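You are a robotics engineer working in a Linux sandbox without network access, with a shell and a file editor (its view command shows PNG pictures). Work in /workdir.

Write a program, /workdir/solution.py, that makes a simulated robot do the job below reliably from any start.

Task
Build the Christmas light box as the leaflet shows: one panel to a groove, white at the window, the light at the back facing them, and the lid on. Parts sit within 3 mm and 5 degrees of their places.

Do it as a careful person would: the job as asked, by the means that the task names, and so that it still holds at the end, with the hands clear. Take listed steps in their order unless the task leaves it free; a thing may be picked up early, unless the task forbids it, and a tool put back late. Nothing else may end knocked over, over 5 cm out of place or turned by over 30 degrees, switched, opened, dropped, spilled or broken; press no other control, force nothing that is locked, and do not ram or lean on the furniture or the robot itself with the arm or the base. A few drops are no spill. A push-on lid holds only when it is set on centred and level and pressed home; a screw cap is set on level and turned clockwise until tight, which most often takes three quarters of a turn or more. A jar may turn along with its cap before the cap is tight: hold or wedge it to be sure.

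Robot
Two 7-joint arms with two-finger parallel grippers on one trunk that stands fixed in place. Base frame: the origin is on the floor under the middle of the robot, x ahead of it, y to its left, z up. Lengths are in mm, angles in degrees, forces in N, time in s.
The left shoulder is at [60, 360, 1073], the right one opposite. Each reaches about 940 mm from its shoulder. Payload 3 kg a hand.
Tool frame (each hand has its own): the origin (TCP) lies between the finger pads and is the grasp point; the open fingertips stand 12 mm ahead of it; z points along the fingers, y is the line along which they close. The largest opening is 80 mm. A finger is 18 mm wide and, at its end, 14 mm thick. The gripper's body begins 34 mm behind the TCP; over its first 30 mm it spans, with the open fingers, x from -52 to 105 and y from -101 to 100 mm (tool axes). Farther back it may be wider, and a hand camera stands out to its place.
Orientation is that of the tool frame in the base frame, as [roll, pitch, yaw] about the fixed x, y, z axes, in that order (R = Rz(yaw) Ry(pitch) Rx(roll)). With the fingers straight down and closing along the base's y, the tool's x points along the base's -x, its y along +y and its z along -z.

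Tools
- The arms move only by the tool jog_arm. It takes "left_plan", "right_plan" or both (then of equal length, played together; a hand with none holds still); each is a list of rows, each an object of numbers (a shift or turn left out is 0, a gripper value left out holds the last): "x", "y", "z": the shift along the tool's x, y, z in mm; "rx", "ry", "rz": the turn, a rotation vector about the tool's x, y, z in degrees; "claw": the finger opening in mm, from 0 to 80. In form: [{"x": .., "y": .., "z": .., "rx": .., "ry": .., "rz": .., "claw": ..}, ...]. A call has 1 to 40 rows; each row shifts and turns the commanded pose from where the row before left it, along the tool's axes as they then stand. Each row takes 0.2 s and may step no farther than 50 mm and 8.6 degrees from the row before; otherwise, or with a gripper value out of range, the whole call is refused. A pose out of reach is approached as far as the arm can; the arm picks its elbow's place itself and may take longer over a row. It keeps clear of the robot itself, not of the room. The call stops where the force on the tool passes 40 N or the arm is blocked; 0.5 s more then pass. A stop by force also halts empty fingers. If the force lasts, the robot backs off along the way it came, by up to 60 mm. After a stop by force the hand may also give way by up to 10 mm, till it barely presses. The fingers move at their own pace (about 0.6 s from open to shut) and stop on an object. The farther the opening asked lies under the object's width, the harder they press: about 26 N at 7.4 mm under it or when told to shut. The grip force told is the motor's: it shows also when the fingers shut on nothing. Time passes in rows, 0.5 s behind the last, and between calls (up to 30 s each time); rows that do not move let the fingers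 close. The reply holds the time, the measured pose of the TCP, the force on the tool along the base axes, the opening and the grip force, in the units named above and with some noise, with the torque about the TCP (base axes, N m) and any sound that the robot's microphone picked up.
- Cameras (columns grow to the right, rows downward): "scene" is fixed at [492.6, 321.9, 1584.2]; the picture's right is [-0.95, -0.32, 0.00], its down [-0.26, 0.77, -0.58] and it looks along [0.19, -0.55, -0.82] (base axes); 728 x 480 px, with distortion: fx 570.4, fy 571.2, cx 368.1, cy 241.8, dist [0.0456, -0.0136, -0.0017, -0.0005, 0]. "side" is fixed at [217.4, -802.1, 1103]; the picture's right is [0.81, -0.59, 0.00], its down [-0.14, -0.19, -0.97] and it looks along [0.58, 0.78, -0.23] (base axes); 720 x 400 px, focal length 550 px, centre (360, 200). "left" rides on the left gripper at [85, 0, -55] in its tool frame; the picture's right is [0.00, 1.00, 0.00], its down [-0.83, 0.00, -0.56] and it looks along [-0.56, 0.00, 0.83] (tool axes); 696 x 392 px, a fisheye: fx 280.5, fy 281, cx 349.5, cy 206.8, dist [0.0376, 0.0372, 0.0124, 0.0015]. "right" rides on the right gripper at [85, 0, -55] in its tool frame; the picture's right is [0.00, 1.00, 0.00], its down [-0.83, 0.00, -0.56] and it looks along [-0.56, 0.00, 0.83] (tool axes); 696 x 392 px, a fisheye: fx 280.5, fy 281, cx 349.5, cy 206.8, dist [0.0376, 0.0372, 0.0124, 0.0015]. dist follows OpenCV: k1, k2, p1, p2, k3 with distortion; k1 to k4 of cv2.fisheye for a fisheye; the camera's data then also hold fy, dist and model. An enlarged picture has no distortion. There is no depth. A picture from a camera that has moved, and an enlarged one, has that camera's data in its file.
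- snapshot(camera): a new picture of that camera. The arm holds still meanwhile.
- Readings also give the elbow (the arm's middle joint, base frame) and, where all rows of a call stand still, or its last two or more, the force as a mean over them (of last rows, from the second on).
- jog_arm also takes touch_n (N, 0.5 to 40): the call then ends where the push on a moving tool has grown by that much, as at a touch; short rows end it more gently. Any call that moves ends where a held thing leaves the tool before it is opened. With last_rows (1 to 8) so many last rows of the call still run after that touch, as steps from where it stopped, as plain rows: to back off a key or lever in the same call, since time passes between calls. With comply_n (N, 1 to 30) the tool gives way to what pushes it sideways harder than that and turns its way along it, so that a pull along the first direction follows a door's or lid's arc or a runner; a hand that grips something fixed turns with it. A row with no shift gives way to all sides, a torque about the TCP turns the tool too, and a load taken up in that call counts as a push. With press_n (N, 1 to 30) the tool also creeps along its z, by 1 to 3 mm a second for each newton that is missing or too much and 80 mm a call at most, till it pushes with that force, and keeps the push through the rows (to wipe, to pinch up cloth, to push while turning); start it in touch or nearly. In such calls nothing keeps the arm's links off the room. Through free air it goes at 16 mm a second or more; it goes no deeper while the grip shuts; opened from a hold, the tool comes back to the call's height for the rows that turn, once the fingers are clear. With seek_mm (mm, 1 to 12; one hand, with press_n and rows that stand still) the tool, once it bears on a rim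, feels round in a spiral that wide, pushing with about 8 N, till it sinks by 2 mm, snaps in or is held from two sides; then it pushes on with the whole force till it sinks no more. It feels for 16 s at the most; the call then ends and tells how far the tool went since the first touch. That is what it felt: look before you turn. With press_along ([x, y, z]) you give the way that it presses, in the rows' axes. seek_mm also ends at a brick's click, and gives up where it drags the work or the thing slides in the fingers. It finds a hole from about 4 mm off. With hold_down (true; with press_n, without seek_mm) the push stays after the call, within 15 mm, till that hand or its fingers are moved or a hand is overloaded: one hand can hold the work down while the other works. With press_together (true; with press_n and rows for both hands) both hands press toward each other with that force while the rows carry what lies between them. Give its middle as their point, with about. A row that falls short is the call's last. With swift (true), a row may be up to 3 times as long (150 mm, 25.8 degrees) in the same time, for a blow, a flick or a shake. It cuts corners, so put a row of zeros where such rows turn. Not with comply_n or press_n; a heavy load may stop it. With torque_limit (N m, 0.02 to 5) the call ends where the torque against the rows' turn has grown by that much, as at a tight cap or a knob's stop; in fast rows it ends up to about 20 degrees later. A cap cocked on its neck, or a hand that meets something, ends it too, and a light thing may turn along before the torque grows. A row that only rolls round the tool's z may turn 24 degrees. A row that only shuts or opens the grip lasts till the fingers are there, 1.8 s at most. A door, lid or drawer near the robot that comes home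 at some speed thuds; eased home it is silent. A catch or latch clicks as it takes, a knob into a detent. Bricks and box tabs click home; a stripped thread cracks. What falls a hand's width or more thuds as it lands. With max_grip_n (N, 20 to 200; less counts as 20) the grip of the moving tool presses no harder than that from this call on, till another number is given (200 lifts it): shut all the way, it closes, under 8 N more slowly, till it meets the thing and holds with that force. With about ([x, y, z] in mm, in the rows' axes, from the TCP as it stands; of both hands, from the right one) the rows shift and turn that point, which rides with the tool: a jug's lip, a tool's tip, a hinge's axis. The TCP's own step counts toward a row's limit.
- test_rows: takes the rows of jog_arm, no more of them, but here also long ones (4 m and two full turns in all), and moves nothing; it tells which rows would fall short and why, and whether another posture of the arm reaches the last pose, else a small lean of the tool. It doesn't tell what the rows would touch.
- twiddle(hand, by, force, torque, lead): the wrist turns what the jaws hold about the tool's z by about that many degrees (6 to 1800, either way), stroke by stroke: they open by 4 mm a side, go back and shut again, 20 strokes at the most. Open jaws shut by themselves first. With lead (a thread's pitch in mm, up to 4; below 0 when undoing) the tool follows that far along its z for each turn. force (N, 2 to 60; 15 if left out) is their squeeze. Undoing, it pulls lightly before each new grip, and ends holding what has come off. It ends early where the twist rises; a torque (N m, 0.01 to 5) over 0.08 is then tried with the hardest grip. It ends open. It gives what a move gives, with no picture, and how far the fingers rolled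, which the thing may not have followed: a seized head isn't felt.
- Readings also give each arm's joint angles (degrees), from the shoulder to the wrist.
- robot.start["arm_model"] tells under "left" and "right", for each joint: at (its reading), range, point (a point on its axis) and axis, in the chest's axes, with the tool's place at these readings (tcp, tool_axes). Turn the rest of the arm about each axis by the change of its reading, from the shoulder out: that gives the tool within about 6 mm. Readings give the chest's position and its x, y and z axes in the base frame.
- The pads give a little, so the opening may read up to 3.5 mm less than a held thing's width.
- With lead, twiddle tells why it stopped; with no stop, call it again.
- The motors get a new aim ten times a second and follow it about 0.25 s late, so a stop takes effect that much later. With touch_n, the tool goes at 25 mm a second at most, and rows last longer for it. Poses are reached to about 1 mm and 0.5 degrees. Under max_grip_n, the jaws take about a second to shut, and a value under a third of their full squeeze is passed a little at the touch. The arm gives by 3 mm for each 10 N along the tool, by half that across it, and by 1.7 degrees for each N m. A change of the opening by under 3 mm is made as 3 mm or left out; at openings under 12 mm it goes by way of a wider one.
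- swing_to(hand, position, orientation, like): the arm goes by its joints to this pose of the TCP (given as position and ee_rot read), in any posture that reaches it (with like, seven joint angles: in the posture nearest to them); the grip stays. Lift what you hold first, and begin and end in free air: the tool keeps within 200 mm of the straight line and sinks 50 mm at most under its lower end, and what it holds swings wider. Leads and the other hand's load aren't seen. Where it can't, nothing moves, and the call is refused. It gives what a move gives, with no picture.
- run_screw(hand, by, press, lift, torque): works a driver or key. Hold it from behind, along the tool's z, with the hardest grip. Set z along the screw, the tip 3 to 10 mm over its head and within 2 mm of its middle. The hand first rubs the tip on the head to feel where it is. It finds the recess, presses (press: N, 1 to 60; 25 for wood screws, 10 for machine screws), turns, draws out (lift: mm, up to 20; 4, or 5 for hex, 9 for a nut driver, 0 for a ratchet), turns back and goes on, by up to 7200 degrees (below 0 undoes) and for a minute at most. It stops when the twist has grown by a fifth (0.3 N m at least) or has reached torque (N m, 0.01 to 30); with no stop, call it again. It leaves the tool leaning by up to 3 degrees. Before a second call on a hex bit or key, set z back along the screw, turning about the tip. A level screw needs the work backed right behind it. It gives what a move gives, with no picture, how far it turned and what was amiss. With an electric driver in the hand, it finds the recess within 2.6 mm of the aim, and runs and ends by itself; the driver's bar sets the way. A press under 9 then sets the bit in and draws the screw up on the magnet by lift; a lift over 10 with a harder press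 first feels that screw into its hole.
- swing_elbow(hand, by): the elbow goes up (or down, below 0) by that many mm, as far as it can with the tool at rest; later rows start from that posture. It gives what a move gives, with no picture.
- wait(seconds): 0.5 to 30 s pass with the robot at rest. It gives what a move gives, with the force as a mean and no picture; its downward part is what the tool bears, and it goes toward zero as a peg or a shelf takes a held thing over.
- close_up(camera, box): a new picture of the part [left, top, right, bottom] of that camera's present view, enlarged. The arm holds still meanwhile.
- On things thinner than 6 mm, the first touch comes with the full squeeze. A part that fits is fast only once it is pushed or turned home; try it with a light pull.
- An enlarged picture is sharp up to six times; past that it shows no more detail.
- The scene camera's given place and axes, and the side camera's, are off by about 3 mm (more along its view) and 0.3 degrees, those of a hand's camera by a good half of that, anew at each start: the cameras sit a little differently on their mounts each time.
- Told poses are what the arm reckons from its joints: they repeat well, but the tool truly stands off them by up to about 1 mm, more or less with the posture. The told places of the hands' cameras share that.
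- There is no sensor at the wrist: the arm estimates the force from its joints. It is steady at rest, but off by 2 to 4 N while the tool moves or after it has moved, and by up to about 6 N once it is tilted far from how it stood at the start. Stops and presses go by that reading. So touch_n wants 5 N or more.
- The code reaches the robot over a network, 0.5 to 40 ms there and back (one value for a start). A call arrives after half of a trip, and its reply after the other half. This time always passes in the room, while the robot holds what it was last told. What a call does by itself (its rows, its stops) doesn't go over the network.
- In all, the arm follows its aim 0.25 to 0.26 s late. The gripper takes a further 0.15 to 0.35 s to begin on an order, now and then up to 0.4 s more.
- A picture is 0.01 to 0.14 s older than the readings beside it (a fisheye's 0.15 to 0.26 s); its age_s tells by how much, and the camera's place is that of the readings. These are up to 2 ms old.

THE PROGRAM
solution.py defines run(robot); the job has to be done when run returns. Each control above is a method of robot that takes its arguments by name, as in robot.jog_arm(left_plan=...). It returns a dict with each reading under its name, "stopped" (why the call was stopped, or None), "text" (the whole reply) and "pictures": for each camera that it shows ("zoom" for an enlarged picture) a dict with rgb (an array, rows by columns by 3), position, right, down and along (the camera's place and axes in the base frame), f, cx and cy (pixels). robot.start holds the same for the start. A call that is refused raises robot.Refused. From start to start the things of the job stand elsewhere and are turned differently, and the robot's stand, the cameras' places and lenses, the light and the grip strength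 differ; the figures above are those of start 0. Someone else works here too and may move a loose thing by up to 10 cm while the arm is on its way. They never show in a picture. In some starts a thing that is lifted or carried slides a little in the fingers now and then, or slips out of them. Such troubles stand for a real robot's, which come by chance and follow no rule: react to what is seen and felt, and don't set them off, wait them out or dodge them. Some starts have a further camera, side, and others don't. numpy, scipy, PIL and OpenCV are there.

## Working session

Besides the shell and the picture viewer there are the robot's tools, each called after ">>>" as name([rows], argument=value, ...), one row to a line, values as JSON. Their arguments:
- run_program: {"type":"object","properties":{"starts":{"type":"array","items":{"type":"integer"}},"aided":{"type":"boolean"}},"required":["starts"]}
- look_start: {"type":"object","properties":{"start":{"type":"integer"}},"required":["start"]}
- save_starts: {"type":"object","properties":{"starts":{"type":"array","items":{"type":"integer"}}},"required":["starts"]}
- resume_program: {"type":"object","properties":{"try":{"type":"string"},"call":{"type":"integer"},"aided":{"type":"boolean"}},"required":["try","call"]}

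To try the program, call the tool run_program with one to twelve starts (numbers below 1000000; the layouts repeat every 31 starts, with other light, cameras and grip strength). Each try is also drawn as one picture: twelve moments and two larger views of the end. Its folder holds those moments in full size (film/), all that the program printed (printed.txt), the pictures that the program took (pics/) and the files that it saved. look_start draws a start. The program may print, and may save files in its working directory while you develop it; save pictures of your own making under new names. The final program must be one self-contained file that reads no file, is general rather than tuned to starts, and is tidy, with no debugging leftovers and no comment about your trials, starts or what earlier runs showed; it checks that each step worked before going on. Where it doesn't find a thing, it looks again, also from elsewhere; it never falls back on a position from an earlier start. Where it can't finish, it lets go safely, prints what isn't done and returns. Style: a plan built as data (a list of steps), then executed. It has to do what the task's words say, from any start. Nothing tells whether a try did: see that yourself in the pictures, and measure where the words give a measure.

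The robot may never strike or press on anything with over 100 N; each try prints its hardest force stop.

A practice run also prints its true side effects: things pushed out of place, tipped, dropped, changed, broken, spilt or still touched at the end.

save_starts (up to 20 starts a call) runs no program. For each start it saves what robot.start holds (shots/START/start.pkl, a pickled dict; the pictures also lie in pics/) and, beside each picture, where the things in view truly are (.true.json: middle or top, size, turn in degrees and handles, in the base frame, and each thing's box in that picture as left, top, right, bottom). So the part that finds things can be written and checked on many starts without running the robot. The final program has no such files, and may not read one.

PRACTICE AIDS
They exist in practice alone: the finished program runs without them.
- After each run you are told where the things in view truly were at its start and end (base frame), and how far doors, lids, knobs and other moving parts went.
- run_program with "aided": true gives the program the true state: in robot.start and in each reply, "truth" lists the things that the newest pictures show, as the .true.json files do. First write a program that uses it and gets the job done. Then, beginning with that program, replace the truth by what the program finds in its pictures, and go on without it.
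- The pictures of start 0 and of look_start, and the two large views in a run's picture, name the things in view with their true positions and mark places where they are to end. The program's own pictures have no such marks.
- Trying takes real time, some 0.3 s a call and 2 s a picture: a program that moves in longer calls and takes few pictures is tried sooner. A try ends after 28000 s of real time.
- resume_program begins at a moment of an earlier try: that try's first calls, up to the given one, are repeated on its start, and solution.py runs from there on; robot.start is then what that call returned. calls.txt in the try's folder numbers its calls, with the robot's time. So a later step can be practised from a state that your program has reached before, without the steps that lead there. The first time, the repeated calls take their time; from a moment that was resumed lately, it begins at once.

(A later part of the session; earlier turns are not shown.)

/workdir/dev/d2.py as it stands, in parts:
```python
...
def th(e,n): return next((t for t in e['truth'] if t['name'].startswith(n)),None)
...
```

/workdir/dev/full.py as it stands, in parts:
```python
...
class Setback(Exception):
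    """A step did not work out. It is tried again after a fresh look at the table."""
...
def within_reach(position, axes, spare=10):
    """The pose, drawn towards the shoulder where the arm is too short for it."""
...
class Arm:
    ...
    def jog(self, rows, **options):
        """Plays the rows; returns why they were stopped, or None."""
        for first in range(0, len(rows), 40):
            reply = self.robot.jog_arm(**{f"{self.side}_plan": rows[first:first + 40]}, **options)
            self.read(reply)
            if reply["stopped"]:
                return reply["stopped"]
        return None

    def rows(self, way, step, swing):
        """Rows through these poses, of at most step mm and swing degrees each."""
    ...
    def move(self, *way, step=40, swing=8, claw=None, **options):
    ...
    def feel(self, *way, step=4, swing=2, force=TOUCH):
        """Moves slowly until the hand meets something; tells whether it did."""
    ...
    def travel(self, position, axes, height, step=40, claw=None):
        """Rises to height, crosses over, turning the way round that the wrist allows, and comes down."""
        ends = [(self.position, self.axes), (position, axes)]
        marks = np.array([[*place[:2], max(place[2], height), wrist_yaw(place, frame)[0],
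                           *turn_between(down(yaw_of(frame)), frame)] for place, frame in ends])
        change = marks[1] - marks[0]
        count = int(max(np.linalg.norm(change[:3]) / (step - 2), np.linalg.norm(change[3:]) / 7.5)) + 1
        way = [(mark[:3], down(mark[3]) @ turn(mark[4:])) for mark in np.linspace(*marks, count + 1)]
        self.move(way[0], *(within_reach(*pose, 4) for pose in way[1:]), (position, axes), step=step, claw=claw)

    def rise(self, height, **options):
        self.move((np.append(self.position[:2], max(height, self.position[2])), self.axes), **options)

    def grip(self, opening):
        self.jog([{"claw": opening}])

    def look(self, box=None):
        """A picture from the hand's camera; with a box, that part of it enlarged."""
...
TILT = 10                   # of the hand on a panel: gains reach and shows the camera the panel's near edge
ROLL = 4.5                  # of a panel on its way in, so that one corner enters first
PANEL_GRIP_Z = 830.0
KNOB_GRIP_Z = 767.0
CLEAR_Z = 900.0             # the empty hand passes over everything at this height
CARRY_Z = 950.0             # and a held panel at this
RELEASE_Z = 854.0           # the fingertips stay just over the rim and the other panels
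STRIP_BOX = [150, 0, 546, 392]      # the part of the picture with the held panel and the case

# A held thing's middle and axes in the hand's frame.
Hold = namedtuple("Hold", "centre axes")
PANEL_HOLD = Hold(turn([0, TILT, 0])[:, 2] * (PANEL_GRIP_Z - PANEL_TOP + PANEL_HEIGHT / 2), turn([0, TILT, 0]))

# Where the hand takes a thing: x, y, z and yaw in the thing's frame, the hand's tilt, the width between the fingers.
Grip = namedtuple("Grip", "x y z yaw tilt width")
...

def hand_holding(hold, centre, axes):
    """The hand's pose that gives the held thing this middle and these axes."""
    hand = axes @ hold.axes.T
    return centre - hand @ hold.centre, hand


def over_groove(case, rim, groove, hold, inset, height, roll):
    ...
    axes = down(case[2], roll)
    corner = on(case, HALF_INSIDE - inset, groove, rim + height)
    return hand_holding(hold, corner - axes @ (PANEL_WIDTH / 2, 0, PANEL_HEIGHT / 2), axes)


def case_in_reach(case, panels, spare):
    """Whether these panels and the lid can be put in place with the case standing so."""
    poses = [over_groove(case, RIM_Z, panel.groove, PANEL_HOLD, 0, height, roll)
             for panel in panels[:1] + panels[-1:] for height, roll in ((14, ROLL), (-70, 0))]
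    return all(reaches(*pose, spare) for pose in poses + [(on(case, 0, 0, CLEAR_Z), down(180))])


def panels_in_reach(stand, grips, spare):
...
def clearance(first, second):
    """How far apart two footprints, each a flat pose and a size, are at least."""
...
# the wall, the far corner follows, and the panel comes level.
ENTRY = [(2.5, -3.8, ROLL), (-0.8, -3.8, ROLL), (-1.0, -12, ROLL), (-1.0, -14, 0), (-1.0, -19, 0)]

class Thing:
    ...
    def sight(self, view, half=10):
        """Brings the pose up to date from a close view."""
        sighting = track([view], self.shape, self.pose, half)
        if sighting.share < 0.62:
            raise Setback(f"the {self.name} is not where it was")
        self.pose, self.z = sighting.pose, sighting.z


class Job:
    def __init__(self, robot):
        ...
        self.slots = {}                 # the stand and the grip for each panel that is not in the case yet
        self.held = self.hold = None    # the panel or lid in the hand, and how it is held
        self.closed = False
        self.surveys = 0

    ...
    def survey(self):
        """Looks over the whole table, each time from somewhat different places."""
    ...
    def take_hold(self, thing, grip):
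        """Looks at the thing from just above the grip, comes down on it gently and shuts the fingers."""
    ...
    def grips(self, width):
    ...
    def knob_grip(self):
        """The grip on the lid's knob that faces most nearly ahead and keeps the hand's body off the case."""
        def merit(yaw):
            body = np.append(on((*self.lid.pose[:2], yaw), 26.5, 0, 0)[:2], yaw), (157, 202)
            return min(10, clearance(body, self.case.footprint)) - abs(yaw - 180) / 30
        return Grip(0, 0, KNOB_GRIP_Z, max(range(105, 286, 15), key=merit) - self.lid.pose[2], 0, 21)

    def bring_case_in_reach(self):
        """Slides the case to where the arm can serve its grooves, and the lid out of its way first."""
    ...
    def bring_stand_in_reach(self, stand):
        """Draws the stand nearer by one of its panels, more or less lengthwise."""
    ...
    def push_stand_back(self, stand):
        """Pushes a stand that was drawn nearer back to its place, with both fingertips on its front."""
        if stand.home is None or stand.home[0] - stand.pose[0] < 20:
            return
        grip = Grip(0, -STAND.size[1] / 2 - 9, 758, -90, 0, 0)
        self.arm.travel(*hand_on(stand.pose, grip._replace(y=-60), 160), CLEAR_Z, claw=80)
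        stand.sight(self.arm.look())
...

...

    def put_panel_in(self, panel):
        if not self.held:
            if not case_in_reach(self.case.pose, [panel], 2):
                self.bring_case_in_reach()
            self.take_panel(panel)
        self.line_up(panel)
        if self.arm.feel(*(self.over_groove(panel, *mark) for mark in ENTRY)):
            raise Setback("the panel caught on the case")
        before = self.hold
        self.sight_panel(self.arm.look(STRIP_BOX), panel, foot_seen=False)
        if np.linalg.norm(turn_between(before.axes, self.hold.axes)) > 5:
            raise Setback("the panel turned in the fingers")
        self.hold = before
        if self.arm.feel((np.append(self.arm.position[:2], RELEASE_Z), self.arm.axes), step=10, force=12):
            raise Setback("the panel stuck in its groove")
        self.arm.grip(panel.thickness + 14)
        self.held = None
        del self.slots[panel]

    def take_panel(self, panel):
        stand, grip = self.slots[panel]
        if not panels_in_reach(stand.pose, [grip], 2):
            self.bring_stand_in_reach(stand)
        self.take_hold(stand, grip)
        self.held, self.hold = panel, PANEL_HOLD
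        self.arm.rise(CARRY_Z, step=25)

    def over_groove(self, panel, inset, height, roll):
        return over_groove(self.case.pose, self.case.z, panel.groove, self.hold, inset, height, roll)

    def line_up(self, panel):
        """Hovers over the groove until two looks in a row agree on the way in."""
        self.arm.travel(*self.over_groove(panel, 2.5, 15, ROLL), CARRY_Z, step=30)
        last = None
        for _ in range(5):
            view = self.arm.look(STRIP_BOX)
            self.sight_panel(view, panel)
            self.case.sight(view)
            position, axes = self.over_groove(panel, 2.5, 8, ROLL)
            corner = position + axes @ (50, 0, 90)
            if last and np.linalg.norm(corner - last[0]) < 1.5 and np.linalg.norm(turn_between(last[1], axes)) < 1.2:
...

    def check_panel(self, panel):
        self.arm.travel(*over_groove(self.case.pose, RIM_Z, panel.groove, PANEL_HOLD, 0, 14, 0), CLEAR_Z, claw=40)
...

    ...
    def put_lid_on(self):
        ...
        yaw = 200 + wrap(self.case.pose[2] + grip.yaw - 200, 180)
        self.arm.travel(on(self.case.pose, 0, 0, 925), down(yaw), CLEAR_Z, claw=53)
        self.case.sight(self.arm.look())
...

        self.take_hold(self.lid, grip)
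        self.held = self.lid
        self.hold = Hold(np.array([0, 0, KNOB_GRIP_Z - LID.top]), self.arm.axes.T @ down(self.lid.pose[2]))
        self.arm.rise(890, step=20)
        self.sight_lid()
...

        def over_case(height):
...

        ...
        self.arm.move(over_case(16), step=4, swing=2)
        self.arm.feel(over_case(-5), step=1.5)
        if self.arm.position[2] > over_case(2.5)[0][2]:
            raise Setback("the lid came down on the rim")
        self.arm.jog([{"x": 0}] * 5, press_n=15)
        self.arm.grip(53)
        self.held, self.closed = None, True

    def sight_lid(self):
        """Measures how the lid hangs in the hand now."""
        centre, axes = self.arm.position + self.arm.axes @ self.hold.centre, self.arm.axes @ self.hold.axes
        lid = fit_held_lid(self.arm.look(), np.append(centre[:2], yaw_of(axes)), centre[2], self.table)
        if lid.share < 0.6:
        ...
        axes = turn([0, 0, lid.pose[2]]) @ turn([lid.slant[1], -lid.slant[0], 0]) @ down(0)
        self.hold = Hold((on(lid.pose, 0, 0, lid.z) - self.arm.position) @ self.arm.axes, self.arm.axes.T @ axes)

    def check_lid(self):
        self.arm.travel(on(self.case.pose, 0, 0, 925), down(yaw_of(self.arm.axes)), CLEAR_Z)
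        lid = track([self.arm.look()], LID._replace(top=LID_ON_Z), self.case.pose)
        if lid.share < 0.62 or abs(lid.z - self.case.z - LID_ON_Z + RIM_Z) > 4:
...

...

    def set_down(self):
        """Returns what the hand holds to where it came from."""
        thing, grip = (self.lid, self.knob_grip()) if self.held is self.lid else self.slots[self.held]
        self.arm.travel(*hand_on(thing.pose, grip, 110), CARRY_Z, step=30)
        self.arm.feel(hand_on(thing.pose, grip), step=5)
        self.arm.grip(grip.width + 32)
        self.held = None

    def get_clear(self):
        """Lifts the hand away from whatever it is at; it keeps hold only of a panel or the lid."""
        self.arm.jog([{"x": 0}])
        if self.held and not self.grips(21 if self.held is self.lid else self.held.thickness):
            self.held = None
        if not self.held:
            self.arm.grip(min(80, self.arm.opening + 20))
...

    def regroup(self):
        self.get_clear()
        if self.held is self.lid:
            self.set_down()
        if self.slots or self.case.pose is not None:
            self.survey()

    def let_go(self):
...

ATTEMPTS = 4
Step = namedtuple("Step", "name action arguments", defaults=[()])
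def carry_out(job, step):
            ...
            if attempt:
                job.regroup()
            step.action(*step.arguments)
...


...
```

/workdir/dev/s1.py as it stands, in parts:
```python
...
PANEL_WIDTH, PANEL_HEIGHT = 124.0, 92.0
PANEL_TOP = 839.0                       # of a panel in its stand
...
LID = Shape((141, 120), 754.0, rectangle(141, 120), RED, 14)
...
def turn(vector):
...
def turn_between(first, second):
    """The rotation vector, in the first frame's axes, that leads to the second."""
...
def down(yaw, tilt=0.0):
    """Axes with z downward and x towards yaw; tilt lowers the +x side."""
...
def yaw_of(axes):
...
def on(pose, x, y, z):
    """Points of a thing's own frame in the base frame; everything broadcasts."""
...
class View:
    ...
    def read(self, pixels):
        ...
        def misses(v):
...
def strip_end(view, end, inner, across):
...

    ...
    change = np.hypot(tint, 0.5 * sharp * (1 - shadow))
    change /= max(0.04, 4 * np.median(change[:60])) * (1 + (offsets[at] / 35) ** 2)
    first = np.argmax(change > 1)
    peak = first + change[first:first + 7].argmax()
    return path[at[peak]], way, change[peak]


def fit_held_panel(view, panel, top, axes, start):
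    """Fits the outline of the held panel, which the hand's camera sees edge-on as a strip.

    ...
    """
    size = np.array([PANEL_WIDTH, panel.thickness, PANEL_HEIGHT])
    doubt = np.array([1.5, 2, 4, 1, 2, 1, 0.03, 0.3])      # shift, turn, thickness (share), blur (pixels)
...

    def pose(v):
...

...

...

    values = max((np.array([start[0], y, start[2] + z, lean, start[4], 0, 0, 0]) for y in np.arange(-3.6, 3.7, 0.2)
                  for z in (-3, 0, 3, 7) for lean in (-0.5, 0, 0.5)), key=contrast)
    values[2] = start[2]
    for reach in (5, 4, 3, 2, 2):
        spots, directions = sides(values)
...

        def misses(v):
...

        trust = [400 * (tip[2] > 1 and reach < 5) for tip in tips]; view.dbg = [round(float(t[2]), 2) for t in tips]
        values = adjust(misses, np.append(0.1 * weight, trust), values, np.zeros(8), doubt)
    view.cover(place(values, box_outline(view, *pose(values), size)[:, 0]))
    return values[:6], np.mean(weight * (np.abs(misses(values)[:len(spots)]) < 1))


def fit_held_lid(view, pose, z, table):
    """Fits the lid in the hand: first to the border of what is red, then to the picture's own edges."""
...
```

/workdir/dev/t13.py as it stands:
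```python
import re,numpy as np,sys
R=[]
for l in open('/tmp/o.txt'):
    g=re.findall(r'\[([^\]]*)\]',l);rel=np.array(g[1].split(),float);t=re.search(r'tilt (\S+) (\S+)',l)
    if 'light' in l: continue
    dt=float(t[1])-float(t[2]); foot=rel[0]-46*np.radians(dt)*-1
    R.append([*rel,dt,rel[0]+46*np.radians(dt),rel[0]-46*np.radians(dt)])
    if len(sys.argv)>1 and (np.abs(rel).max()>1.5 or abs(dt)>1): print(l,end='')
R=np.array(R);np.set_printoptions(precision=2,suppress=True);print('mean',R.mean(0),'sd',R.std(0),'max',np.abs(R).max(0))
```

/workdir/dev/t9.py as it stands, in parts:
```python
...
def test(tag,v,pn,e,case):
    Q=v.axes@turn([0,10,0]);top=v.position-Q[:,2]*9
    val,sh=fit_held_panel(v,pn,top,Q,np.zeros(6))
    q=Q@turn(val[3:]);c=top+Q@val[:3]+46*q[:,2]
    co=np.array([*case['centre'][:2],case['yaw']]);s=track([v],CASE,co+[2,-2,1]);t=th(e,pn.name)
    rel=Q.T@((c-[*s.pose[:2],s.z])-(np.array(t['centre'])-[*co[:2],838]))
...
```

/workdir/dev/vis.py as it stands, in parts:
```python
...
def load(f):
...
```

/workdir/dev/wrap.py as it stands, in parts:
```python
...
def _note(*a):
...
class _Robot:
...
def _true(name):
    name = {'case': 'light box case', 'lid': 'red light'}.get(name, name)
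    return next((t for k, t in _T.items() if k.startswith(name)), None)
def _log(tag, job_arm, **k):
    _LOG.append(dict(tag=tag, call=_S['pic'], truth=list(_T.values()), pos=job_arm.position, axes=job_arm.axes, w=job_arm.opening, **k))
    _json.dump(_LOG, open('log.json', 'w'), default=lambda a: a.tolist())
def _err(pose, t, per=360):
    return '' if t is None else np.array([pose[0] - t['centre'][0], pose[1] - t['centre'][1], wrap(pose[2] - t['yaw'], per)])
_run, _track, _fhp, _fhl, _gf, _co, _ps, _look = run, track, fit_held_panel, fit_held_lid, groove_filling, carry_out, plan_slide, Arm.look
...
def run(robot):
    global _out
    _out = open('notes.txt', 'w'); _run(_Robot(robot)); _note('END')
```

```bash
cd /workdir; sed -i 's/change \/= max(0.04, 4/change \/= max(0.05, 4/' dev/s1.py; sed -n '240,252p' runs/010_start37/calls.txt | cut -c1-260; python - <<'E'
import json
L=json.load(open('/workdir/runs/010_start37/log.json'))
for t in L[-1]['truth']: print({k:v for k,v in t.items() if k not in('box','handles')})
E
ls runs/010_start37 runs/010_start37/pics | head -30; stat -c '%y %n' runs/010_start37/pics/* | sed -n '1p;10p;40p;$p'
```

```text
240 380.6 s jog_arm
241 382.7 s jog_arm
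242 382.7 s snapshot
243 385.4 s jog_arm
244 385.4 s snapshot
245 386.6 s jog_arm
246 390.1 s jog_arm
247 391.6 s jog_arm
248 393.1 s jog_arm
249 394.7 s jog_arm
250 395.4 s jog_arm
251 396.5 s jog_arm
252 398.0 s jog_arm
{'name': 'light box case', 'centre': [773.0, -158.0, 789.0], 'size': [133.0, 112.0, 98.0], 'yaw': 28.0, 'tilt': 0, 'foot_top_z': [740.0, 838.0]}
{'name': 'white snowman panel', 'centre': [794.0, -198.0, 791.0], 'size': [124.0, 2.0, 92.0], 'yaw': 28.0, 'tilt': 0, 'foot_top_z': [745.0, 837.0]}
{'name': 'green fir panel', 'centre': [788.0, -187.0, 791.0], 'size': [124.0, 2.0, 92.0], 'yaw': 28.0, 'tilt': 0, 'foot_top_z': [745.0, 837.0]}
{'name': 'red cottage panel', 'centre': [782.0, -177.0, 791.0], 'size': [124.0, 2.0, 92.0], 'yaw': 27.0, 'tilt': 0, 'foot_top_z': [745.0, 837.0]}
{'name': 'gold deer panel', 'centre': [777.0, -166.0, 791.0], 'size': [124.0, 2.0, 92.0], 'yaw': 28.0, 'tilt': 0, 'foot_top_z': [745.0, 837.0]}
{'name': 'teal forest panel', 'centre': [771.0, -156.0, 791.0], 'size': [124.0, 2.0, 92.0], 'yaw': 28.0, 'tilt': 0, 'foot_top_z': [745.0, 837.0]}
{'name': 'purple mountain panel', 'centre': [766.0, -145.0, 791.0], 'size': [124.0, 2.0, 92.0], 'yaw': 28.0, 'tilt': 0, 'foot_top_z': [745.0, 837.0]}
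{'name': 'blue sky panel', 'centre': [760.0, -134.0, 791.0], 'size': [124.0, 2.0, 92.0], 'yaw': 28.0, 'tilt': 0, 'foot_top_z': [745.0, 837.0]}
{'name': 'light panel', 'centre': [752.0, -120.0, 791.0], 'size': [124.0, 10.0, 92.0], 'yaw': 28.0, 'tilt': 0, 'foot_top_z': [745.0, 837.0]}
{'name': 'red light box lid', 'centre': [772.0, -158.0, 844.0], 'size': [141.0, 120.0, 34.0], 'yaw': 28.0, 'tilt': 0, 'foot_top_z': [827.0, 861.0]}
{'name': 'slotted stand', 'centre': [708.0, 45.0, 750.0], 'size': [142.0, 240.0, 20.0], 'yaw': -104.0, 'tilt': 0, 'foot_top_z': [740.0, 760.0]}
{'name': 'tiny present', 'centre': [610.0, 230.0, 754.0], 'size': [20.0, 20.0, 28.0], 'yaw': -90.0, 'tilt': 0, 'foot_top_z': [740.0, 768.0]}
{'name': 'model lamp post', 'centre': [675.0, 230.0, 775.0], 'size': [18.0, 18.0, 70.0], 'yaw': -90.0, 'tilt': 0, 'foot_top_z': [740.0, 810.0]}
{'name': 'gold tree', 'centre': [745.0, 230.0, 777.0], 'size': [30.0, 30.0, 74.0], 'yaw': -90.0, 'tilt': 0, 'foot_top_z': [740.0, 814.0]}
{'name': 'battery tea light', 'centre': [610.0, 300.0, 760.0], 'size': [37.0, 37.0, 40.0], 'yaw': -90.0, 'tilt': 0, 'foot_top_z': [740.0, 780.0]}
{'name': 'snowman figure', 'centre': [680.0, 305.0, 770.0], 'size': [25.0, 25.0, 61.0], 'yaw': -90.0, 'tilt': 0, 'foot_top_z': [740.0, 801.0]}
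{'name': 'low wall', 'centre': [707.0, 675.0, 774.0], 'size': [55.0, 3.0, 55.0], 'yaw': -90.0, 'tilt': 0, 'foot_top_z': [747.0, 802.0]}
{'name': 'slotted stand', 'centre': [727.0, -365.0, 750.0], 'size': [142.0, 240.0, 20.0], 'yaw': -97.0, 'tilt': 0, 'foot_top_z': [740.0, 760.0]}
{'name': 'light box leaflet', 'centre': [1009.0, -152.0, 873.0], 'size': [420.0, 193.0, 265.0], 'yaw': -92.0, 'tilt': 0, 'foot_top_z': [740.0, 1005.0]}
{'name': 'red roof', 'centre': [840.0, 215.0, 774.0], 'size': [84.0, 78.0, 68.0], 'yaw': -90.0, 'tilt': 0, 'foot_top_z': [740.0, 808.0]}
runs/010_start37:
calls.txt
film
film.png
log.json
notes.txt
pics
printed.txt
solution.py

runs/010_start37/pics:
000_left.json
000_left.png
000_right.json
000_right.png
000_scene.json
000_scene.png
000_side.json
000_side.png
005_right.json
005_right.png
007_right.json
007_right.png
009_right.json
009_right.png
012_right.json
012_right.png
014_right.json
014_right.png
016_right.json
1970-01-01 00:00:00.000000000 +0000 runs/010_start37/pics/000_left.json
1970-01-01 00:00:00.000000000 +0000 runs/010_start37/pics/005_right.png
1970-01-01 00:00:00.000000000 +0000 runs/010_start37/pics/064_zoom.png
1970-01-01 00:00:00.000000000 +0000 runs/010_start37/pics/313_right.png
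```

```bash
cd /workdir/dev; python - <<'E'
def sub(s,a,b,n=1):
    assert s.count(a)>=1,a
    return s.replace(a,b) if n==0 else s.replace(a,b,n)
# ---------------- s1
s=open('s1.py').read()
s=sub(s,'''    return path[at[peak]], way, change[peak]
''','''    return path[at[peak]], way, change[peak] > 1
''')
a=s.index('def fit_held_panel');b=s.index('    size = np.array([PANEL_WIDTH, panel.thickness')
s=s[:a]+'''# The middle of a held thing's top, and its axes, in the hand's frame.
Hold = namedtuple("Hold", "top axes")


def fit_held_panel(view, panel, gripped, last):
    """Fits the outline of the held panel, which the hand's camera sees edge-on as a strip.

    gripped is the hold that the hand took, last the one that was last seen. The strip's sides
    give the panel's place across; its ends, the far top corner and the near foot, tell how the
    panel lies between the pads. Returns the hold now, and the share of the sides that fits.
    """
    top, axes = view.position + view.axes @ gripped.top, view.axes @ gripped.axes
    slid, turned_by = (last.top - gripped.top) @ gripped.axes, turn_between(gripped.axes, last.axes)
'''+s[b:]
s=sub(s,'''    values = max((np.array([start[0], y, start[2] + z, lean, start[4], 0, 0, 0]) for y in np.arange(-3.6, 3.7, 0.2)
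                  for z in (-3, 0, 3, 7) for lean in (-0.5, 0, 0.5)), key=contrast)
    values[2] = start[2]
''','''    values = max((np.array([slid[0], y, slid[2] + z, lean, turned_by[1], 0, 0, 0]) for y in np.arange(-3.6, 3.7, 0.2)
                  for z in (-3, 0, 3, 7) for lean in (-0.5, 0, 0.5)), key=contrast)
    values[2] = slid[2]
''')
s=sub(s,"trust = [400 * (tip[2] > 1 and reach < 5) for tip in tips]; view.dbg = [round(float(t[2]), 2) for t in tips]","trust = [400 * (tip[2] and reach < 5) for tip in tips]")
s=sub(s,"    return values[:6], np.mean(weight * (np.abs(misses(values)[:len(spots)]) < 1))","    share = np.mean(weight * (np.abs(misses(values)[:len(spots)]) < 1))\n    return Hold(gripped.top + gripped.axes @ values[:3], gripped.axes @ turn(values[3:6])), share")
open('s1.py','w').write(s)
# ---------------- s2
s=open('s2.py').read()
s=sub(s,"self.move(way[0], *(within_reach(*pose, 4) for pose in way[1:]), (position, axes), step=step, claw=claw)","self.move(*(within_reach(*pose, 4) for pose in way), (position, axes), step=step, claw=claw)")
s=sub(s,"ROLL = 4.5                  #","ROLL = 4                    #")
s=sub(s,'''
# A held thing's middle and axes in the hand's frame.
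Hold = namedtuple("Hold", "centre axes")
PANEL_HOLD = Hold(turn([0, TILT, 0])[:, 2] * (PANEL_GRIP_Z - PANEL_TOP + PANEL_HEIGHT / 2), turn([0, TILT, 0]))
''','''PANEL_HOLD = Hold(turn([0, TILT, 0])[:, 2] * (PANEL_GRIP_Z - PANEL_TOP), turn([0, TILT, 0]))
''')
s=sub(s,'''def hand_holding(hold, centre, axes):
    """The hand's pose that gives the held thing this middle and these axes."""
    hand = axes @ hold.axes.T
    return centre - hand @ hold.centre, hand
''','''def hand_holding(hold, top, axes):
    """The hand's pose that brings the held thing's top to this place, with these axes."""
    hand = axes @ hold.axes.T
    return top - hand @ hold.top, hand
''')
s=sub(s,"corner - axes @ (PANEL_WIDTH / 2, 0, PANEL_HEIGHT / 2)","corner - axes @ (PANEL_WIDTH / 2, 0, PANEL_HEIGHT)")
s=sub(s,"for height, roll in ((14, ROLL), (-70, 0))]","for height, roll in ((18, ROLL), (-70, 0))]")
s=sub(s,'''    def rise(self, height, **options):
        self.move((np.append(self.position[:2], max(height, self.position[2])), self.axes), **options)
''','''    def rise(self, height, **options):
        self.move(within_reach(np.append(self.position[:2], max(height, self.position[2])), self.axes, 1), **options)

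    def holding(self, top, axes):
        """The hold on a thing that is now at this place, with these axes."""
        return Hold((top - self.position) @ self.axes, self.axes.T @ axes)
''')
open('s2.py','w').write(s)
# ---------------- s3
s=open('s3.py').read()
s=sub(s,"ENTRY = [(2.5, -3.8, ROLL), (-0.8, -3.8, ROLL), (-1.0, -12, ROLL), (-1.0, -14, 0), (-1.0, -19, 0)]",
 "ENTRY = [(2.2, -3, ROLL), (-1, -6.5, ROLL), (-1, -15, ROLL), (-1.8, -17, 0), (0.8, -24, 0)]")
s=sub(s,"        if sighting.share < 0.62:\n            raise Setback(f\"the {self.name}","        if sighting.share < 0.55:\n            raise Setback(f\"the {self.name}")
s=sub(s,'''        self.held = self.hold = None    # the panel or lid in the hand, and how it is held
''','''        self.held = None                # the panel or lid in the hand
        self.gripped = self.hold = None  # how it was taken, and how it was last seen to be held
''')
s=sub(s,'''        """The grip on the lid's knob that faces most nearly ahead and keeps the hand's body off the case."""
        def merit(yaw):
            body = np.append(on((*self.lid.pose[:2], yaw), 26.5, 0, 0)[:2], yaw), (157, 202)
            return min(10, clearance(body, self.case.footprint)) - abs(yaw - 180) / 30
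''','''        """The grip on the lid's knob that faces most nearly ahead and keeps the hand's body off what is tall."""
        tall = [self.case.footprint] + [((*on(stand.pose, 0, grip.y, 0)[:2], stand.pose[2]), (PANEL_WIDTH, grip.width))
                                        for stand, grip in self.slots.values()]

        def merit(yaw):
            body = (*on((*self.lid.pose[:2], yaw), 26.5, 0, 0)[:2], yaw), (157, 202)
            return min(10, *(clearance(body, footprint) for footprint in tall)) - abs(yaw - 180) / 30

''')
s=sub(s,'''        if stand.home is None or stand.home[0] - stand.pose[0] < 20:
            return
''','''        loaded = any(owner is stand for owner, _ in self.slots.values())
        if loaded or stand.home is None or stand.home[0] - stand.pose[0] < 20:
            return
''')
s=sub(s,'"""Pushes a stand that was drawn nearer back to its place, with both fingertips on its front."""','"""Pushes an emptied stand that was drawn nearer back to its place, with both fingertips on its front."""')
a=s.index('    def put_panel_in');b=s.index('    def check_panel')
s=s[:a]+'''    def put_panel_in(self, panel):
        if not self.held:
            if not case_in_reach(self.case.pose, [panel], 2):
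                self.bring_case_in_reach()
            self.take_panel(panel)
        self.line_up(panel)
        if self.arm.feel(*(self.over_groove(panel, *mark) for mark in ENTRY)):
            raise Setback("the panel caught on the case")
        position, axes = self.over_groove(panel, *ENTRY[-1])
        if self.arm.feel((np.append(position[:2], RELEASE_Z), axes), step=10, force=12):
            raise Setback("the panel stuck in its groove")
        self.arm.grip(panel.thickness + 14)
        self.held = None
        del self.slots[panel]

    def take_panel(self, panel):
        stand, grip = self.slots[panel]
        if not panels_in_reach(stand.pose, [grip], 2):
            self.bring_stand_in_reach(stand)
        self.take_hold(stand, grip)
        top, axes = self.arm.holding(on(stand.pose, 0, grip.y, PANEL_TOP), down(stand.pose[2]))
        self.held = panel
        self.gripped = self.hold = Hold(top * (1, 0, 1), turn(turn_between(np.eye(3), axes) * (0, 1, 0)))
        self.arm.rise(CARRY_Z, step=25)

    def over_groove(self, panel, inset, height, roll):
        return over_groove(self.case.pose, self.case.z, panel.groove, self.hold, inset, height, roll)

    def line_up(self, panel):
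        """Hovers over the groove until two looks in a row agree on the way in."""
        inset = ENTRY[0][0]
        self.arm.travel(*self.over_groove(panel, inset, 18, ROLL), CARRY_Z, step=30)
        last = None
        for _ in range(5):
            view = self.arm.look(STRIP_BOX)
            self.sight_panel(view, panel)
            self.case.sight(view)
            position, axes = self.over_groove(panel, inset, 8, ROLL)
            foot = position + axes @ (60, 0, 70)
            if last and np.linalg.norm(foot - last[0]) < 2 and np.linalg.norm(turn_between(last[1], axes)) < 1.5:
                return
            last = foot, axes
            self.arm.move((position, axes), step=10, swing=3)
        raise Setback("the looks at the panel over its groove do not agree")

    def sight_panel(self, view, panel):
        """Measures how the panel lies between the pads now."""
        hold, share = fit_held_panel(view, panel, self.gripped, self.hold)
        if share < 0.45:
            raise Setback("the panel is not to be seen in the hand")
        self.hold = hold

'''+s[b:]
s=sub(s,'''        self.held = self.lid
        self.hold = Hold(np.array([0, 0, KNOB_GRIP_Z - LID.top]), self.arm.axes.T @ down(self.lid.pose[2]))
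''','''        self.held, self.hold = self.lid, self.arm.holding(on(self.lid.pose, 0, 0, self.lid.z), down(self.lid.pose[2]))
''')
s=sub(s,'''        self.arm.feel(over_case(-5), step=1.5)
        if self.arm.position[2] > over_case(2.5)[0][2]:
            raise Setback("the lid came down on the rim")
        self.arm.jog([{"x": 0}] * 5, press_n=15)
        self.arm.grip(53)
''','''        if not self.arm.feel(over_case(-7), step=1.5) or self.arm.position[2] > over_case(3)[0][2]:
            raise Setback("the lid did not come down over the rim")
        self.arm.feel(over_case(-9), step=1.5, force=15)
        self.arm.grip(53)
''')
s=sub(s,"centre, axes = self.arm.position + self.arm.axes @ self.hold.centre, self.arm.axes @ self.hold.axes\n        lid = fit_held_lid(self.arm.look(), np.append(centre[:2], yaw_of(axes)), centre[2], self.table)",
 "top, axes = self.arm.position + self.arm.axes @ self.hold.top, self.arm.axes @ self.hold.axes\n        lid = fit_held_lid(self.arm.look(), np.append(top[:2], yaw_of(axes)), top[2], self.table)")
s=sub(s,"self.hold = Hold((on(lid.pose, 0, 0, lid.z) - self.arm.position) @ self.arm.axes, self.arm.axes.T @ axes)","self.hold = self.arm.holding(on(lid.pose, 0, 0, lid.z), axes)")
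s=sub(s,"self.arm.travel(on(self.case.pose, 0, 0, 925), down(yaw_of(self.arm.axes)), CLEAR_Z)\n        lid = track","self.arm.travel(*within_reach(on(self.case.pose, 0, 0, 925), down(yaw_of(self.arm.axes))), CLEAR_Z)\n        lid = track")
s=sub(s,"self.arm.travel(on(self.case.pose, 0, 0, 925), down(yaw), CLEAR_Z, claw=53)","self.arm.travel(*within_reach(on(self.case.pose, 0, 0, 925), down(yaw)), CLEAR_Z, claw=53)")
a=s.index('    def set_down');b=s.index('    def get_clear')
s=s[:a]+'''    def set_down(self):
        """Returns what the hand holds to where it came from."""
        if self.held is self.lid:
            top, axes, width = on(self.lid.pose, 0, 0, LID.top), down(self.lid.pose[2]), KNOB_WIDTH
        else:
            stand, grip = self.slots[self.held]
            top, axes, width = on(stand.pose, 0, grip.y, PANEL_TOP), down(stand.pose[2]), grip.width
        position, axes = hand_holding(self.hold, top, axes)
        self.arm.travel(position + (0, 0, 35), axes, CARRY_Z, step=30)
        self.arm.feel((position - (0, 0, 3), axes), step=4)
        self.arm.grip(width + 32)
        self.held = None

'''+s[b:]
s=sub(s,"self.grips(21 if self.held","self.grips(KNOB_WIDTH if self.held")
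s=sub(s,"- self.lid.pose[2], 0, 21)","- self.lid.pose[2], 0, KNOB_WIDTH)")
s=sub(s,'''    def regroup(self):
        self.get_clear()
        if self.held is self.lid:
            self.set_down()
        if self.slots or self.case.pose is not None:
            self.survey()
''','''    def regroup(self, attempt):
        """Gets clear and looks at the table anew. A panel that keeps failing is set down, to be taken afresh."""
        self.get_clear()
        if self.held is self.lid:
            self.set_down()
        if self.table is not None:
            self.survey()
        if self.held and attempt % 3 == 0:
            self.set_down()
''')
s=sub(s,"ATTEMPTS = 4","ATTEMPTS = 6")
s=sub(s,"job.regroup()","job.regroup(attempt)")
open('s3.py','w').write(s)
s=open('s2.py').read()
s=sub(s,"KNOB_GRIP_Z = 767.0\n","KNOB_GRIP_Z, KNOB_WIDTH = 767.0, 21.0\n")
s=sub(s,'''            reply = self.robot.jog_arm(**{f"{self.side}_plan": rows[first:first + 40]}, **options)
''','''            try:
                reply = self.robot.jog_arm(**{f"{self.side}_plan": rows[first:first + 40]}, **options)
            except self.robot.Refused as refusal:
                raise Setback(f"a move was refused ({refusal})") from refusal
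''')
open('s2.py','w').write(s)
# ---------------- wrap
s=open('wrap.py').read()
a=s.index('def fit_held_panel');b=s.index('def fit_held_lid')
s=s[:a]+'''def fit_held_panel(view, panel, gripped, last):
    h, share = _fhp(view, panel, gripped, last); t = _true(panel.name); A = _S['arm']; q = A.axes @ h.axes; c = A.position + A.axes @ h.top + 46 * q[:, 2]
    _note('  held', panel.name[:5], 'slid', (h.top - gripped.top) @ gripped.axes, turn_between(gripped.axes, h.axes), share,
          '' if t is None else 'err %s tilt %.1f/%s' % (np.round((c - t['centre']) @ q, 1), np.degrees(np.arccos(-q[2, 2])), t['tilt']))
    _log('held', A, name=panel.name, gripped=gripped, last=last, got=c, gaxes=q, share=share); return h, share
'''+s[b:]
s=sub(s,"{'case': 'light box case', 'lid': 'red light'}","{'case': 'light box case', 'lid': 'red light', 'light': 'light panel'}")
s=sub(s,"    _json.dump(_LOG, open('log.json', 'w'), default=lambda a: a.tolist())\n","")
s=sub(s,"    _out = open('notes.txt', 'w'); _run(_Robot(robot)); _note('END')","    _out = open('notes.txt', 'w')\n    try: _run(_Robot(robot)); _note('END')\n    finally: _json.dump(_LOG, open('log.json', 'w'), default=lambda a: a.tolist())")
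open('wrap.py','w').write(s)
E
sh mk.sh; cd /workdir; python -m pyflakes dev/full.py 2>&1 | head; cd dev; python - <<'E'
s=open('t9.py').read()
s=s.replace("""    val,sh=fit_held_panel(v,pn,top,Q,np.zeros(6))
    q=Q@turn(val[3:]);c=top+Q@val[:3]+46*q[:,2]""","""    h,sh=fit_held_panel(v,pn,PANEL_HOLD,PANEL_HOLD);val=np.append((h.top-PANEL_HOLD.top)@PANEL_HOLD.axes,turn_between(PANEL_HOLD.axes,h.axes))
    q=v.axes@h.axes;c=v.position+v.axes@h.top+46*q[:,2]""").replace(",v.dbg","").replace("t=th(e,pn.name)","t=th(e,pn.name+' panel')")
open('t9.py','w').write(s)
E
python t9.py > /tmp/o.txt; python t13.py; grep light /tmp/o.txt; python t7.py | tail -25
```

```text
python3.13: No module named pyflakes
mean [-0.16 -0.02  0.06  0.16 -0.04 -0.29] sd [0.56 0.45 0.61 0.55 0.82 0.58] max [1.7  1.2  2.   1.8  2.35 1.7 ]
3 light [ 1.3 -1.1 -1.3  0.   0.1 -0. ] 0.99 rel [-1.5 -0.1  0.2] tilt 3.8 4
7 light [ 0.3 -0.8 -0.8 -0.3 -0.1  0.2] 0.97 rel [-0.7 -0.4  0.7] tilt 4.0 4
11 light [ 3.2 -1.5 -2.3  0.   0.3  0.2] 0.94 rel [ 0.2 -0.3 -0. ] tilt 3.8 4
12 light [ 1.4 -0.9 -0.6  0.2 -0.4  0.1] 0.97 rel [-3.  -0.2  1.2] tilt 4.4 4
21 light [-1.1 -0.1 -1.3 -0.1  0.3 -0.1] 0.97 rel [ 0.6  0.1 -0.9] tilt 4.0 4
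37 223 light [ 0.8 -2.  -2.6 -0.2 -0.3  0.1] 0.85 rel [ 0.2  0.2 -1. ] tilt 4.6 4
37 225 light [-0.5 -1.8 -1.5 -0.2  0.2  0.2] 0.88 rel [0.2 0.4 0.4] tilt 4.2 4
0 [ 819. -153. -130.]  left stand [-40. -10.   0.] 0.0s 180.0
1 [ 783. -155.  -92.]  left stand [-55. -20.   0.] 0.0s 180.0
2 [ 808. -201. -148.]  right stand [-10.   0.   0.] left stand [-60.  -5.   0.] 0.0s 180.0
3 [ 800. -165.  -90.]  case [-5.  0. -5.] 0.0s 180.0
4 [ 796. -161.  -94.]  right stand [-25.   0.   0.] left stand [-55. -15.   0.] 0.1s 150.0
5 [ 799. -141.   85.]  case [-35.  -5.  15.] left stand [-95. -20.   0.] 0.2s 195.0
6 [ 801. -151.   46.]  lid [-35.  10.   0.] case [-50.  -5. -20.] left stand [-60. -15.   0.] 0.4s 180.0
7 [ 783. -196.  -90.]  left stand [-90.   5.   0.] 0.0s 180.0
8 [ 812. -147.  -78.]  case [-25.   0. -10.] left stand [-120.  -15.    0.] 0.1s 270.0
9 [ 795. -169.  -89.]  0.0s 180.0
10 [ 795. -157.  -84.]  case [-5.  0. -5.] left stand [-15.  -5.   0.] 0.0s 180.0
11 [ 856. -229.   91.]  lid [-15. -10.   0.] case [-50. -15.  20.] left stand [-60. -10.   0.] 0.4s 180.0
12 [ 799. -182. -115.]  left stand [-35. -10.   0.] 0.0s 195.0
13 [ 812. -146.  -97.]  case [-15.   0.  -5.] left stand [-55.  -5.   0.] 0.1s 180.0
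14 [ 781. -190.   78.]  case [-10.   0.  15.] left stand [-30. -10.   0.] 0.1s 180.0
15 [ 814. -151.  -49.]  lid [-15.   0.   0.] case [-45.   0. -20.] left stand [-25.  -5.   0.] 0.3s 180.0
16 [ 840. -178.  -90.]  lid [-35.   5.   0.] case [-35.  -5. -10.] left stand [-85. -20.   0.] 0.2s 195.0
17 [ 784. -163.  -92.]  left stand [-45. -10.   0.] 0.0s 210.0
18 [ 790. -141. -105.]  left stand [-65. -15.   0.] 0.0s 180.0
19 [ 795. -160.  -29.]  lid [-25.   0.   0.] case [-45.  -5.  -5.] right stand [-25.   0.   0.] left stand [-15.   0.   0.] 0.2s 180.0
20 [ 797. -145.  -82.]  case [-10.  -5.  -5.] left stand [-60. -20.   0.] 0.1s 180.0
21 [ 790. -167. -176.]  left stand [-100.  -30.    0.] 0.1s 180.0
```

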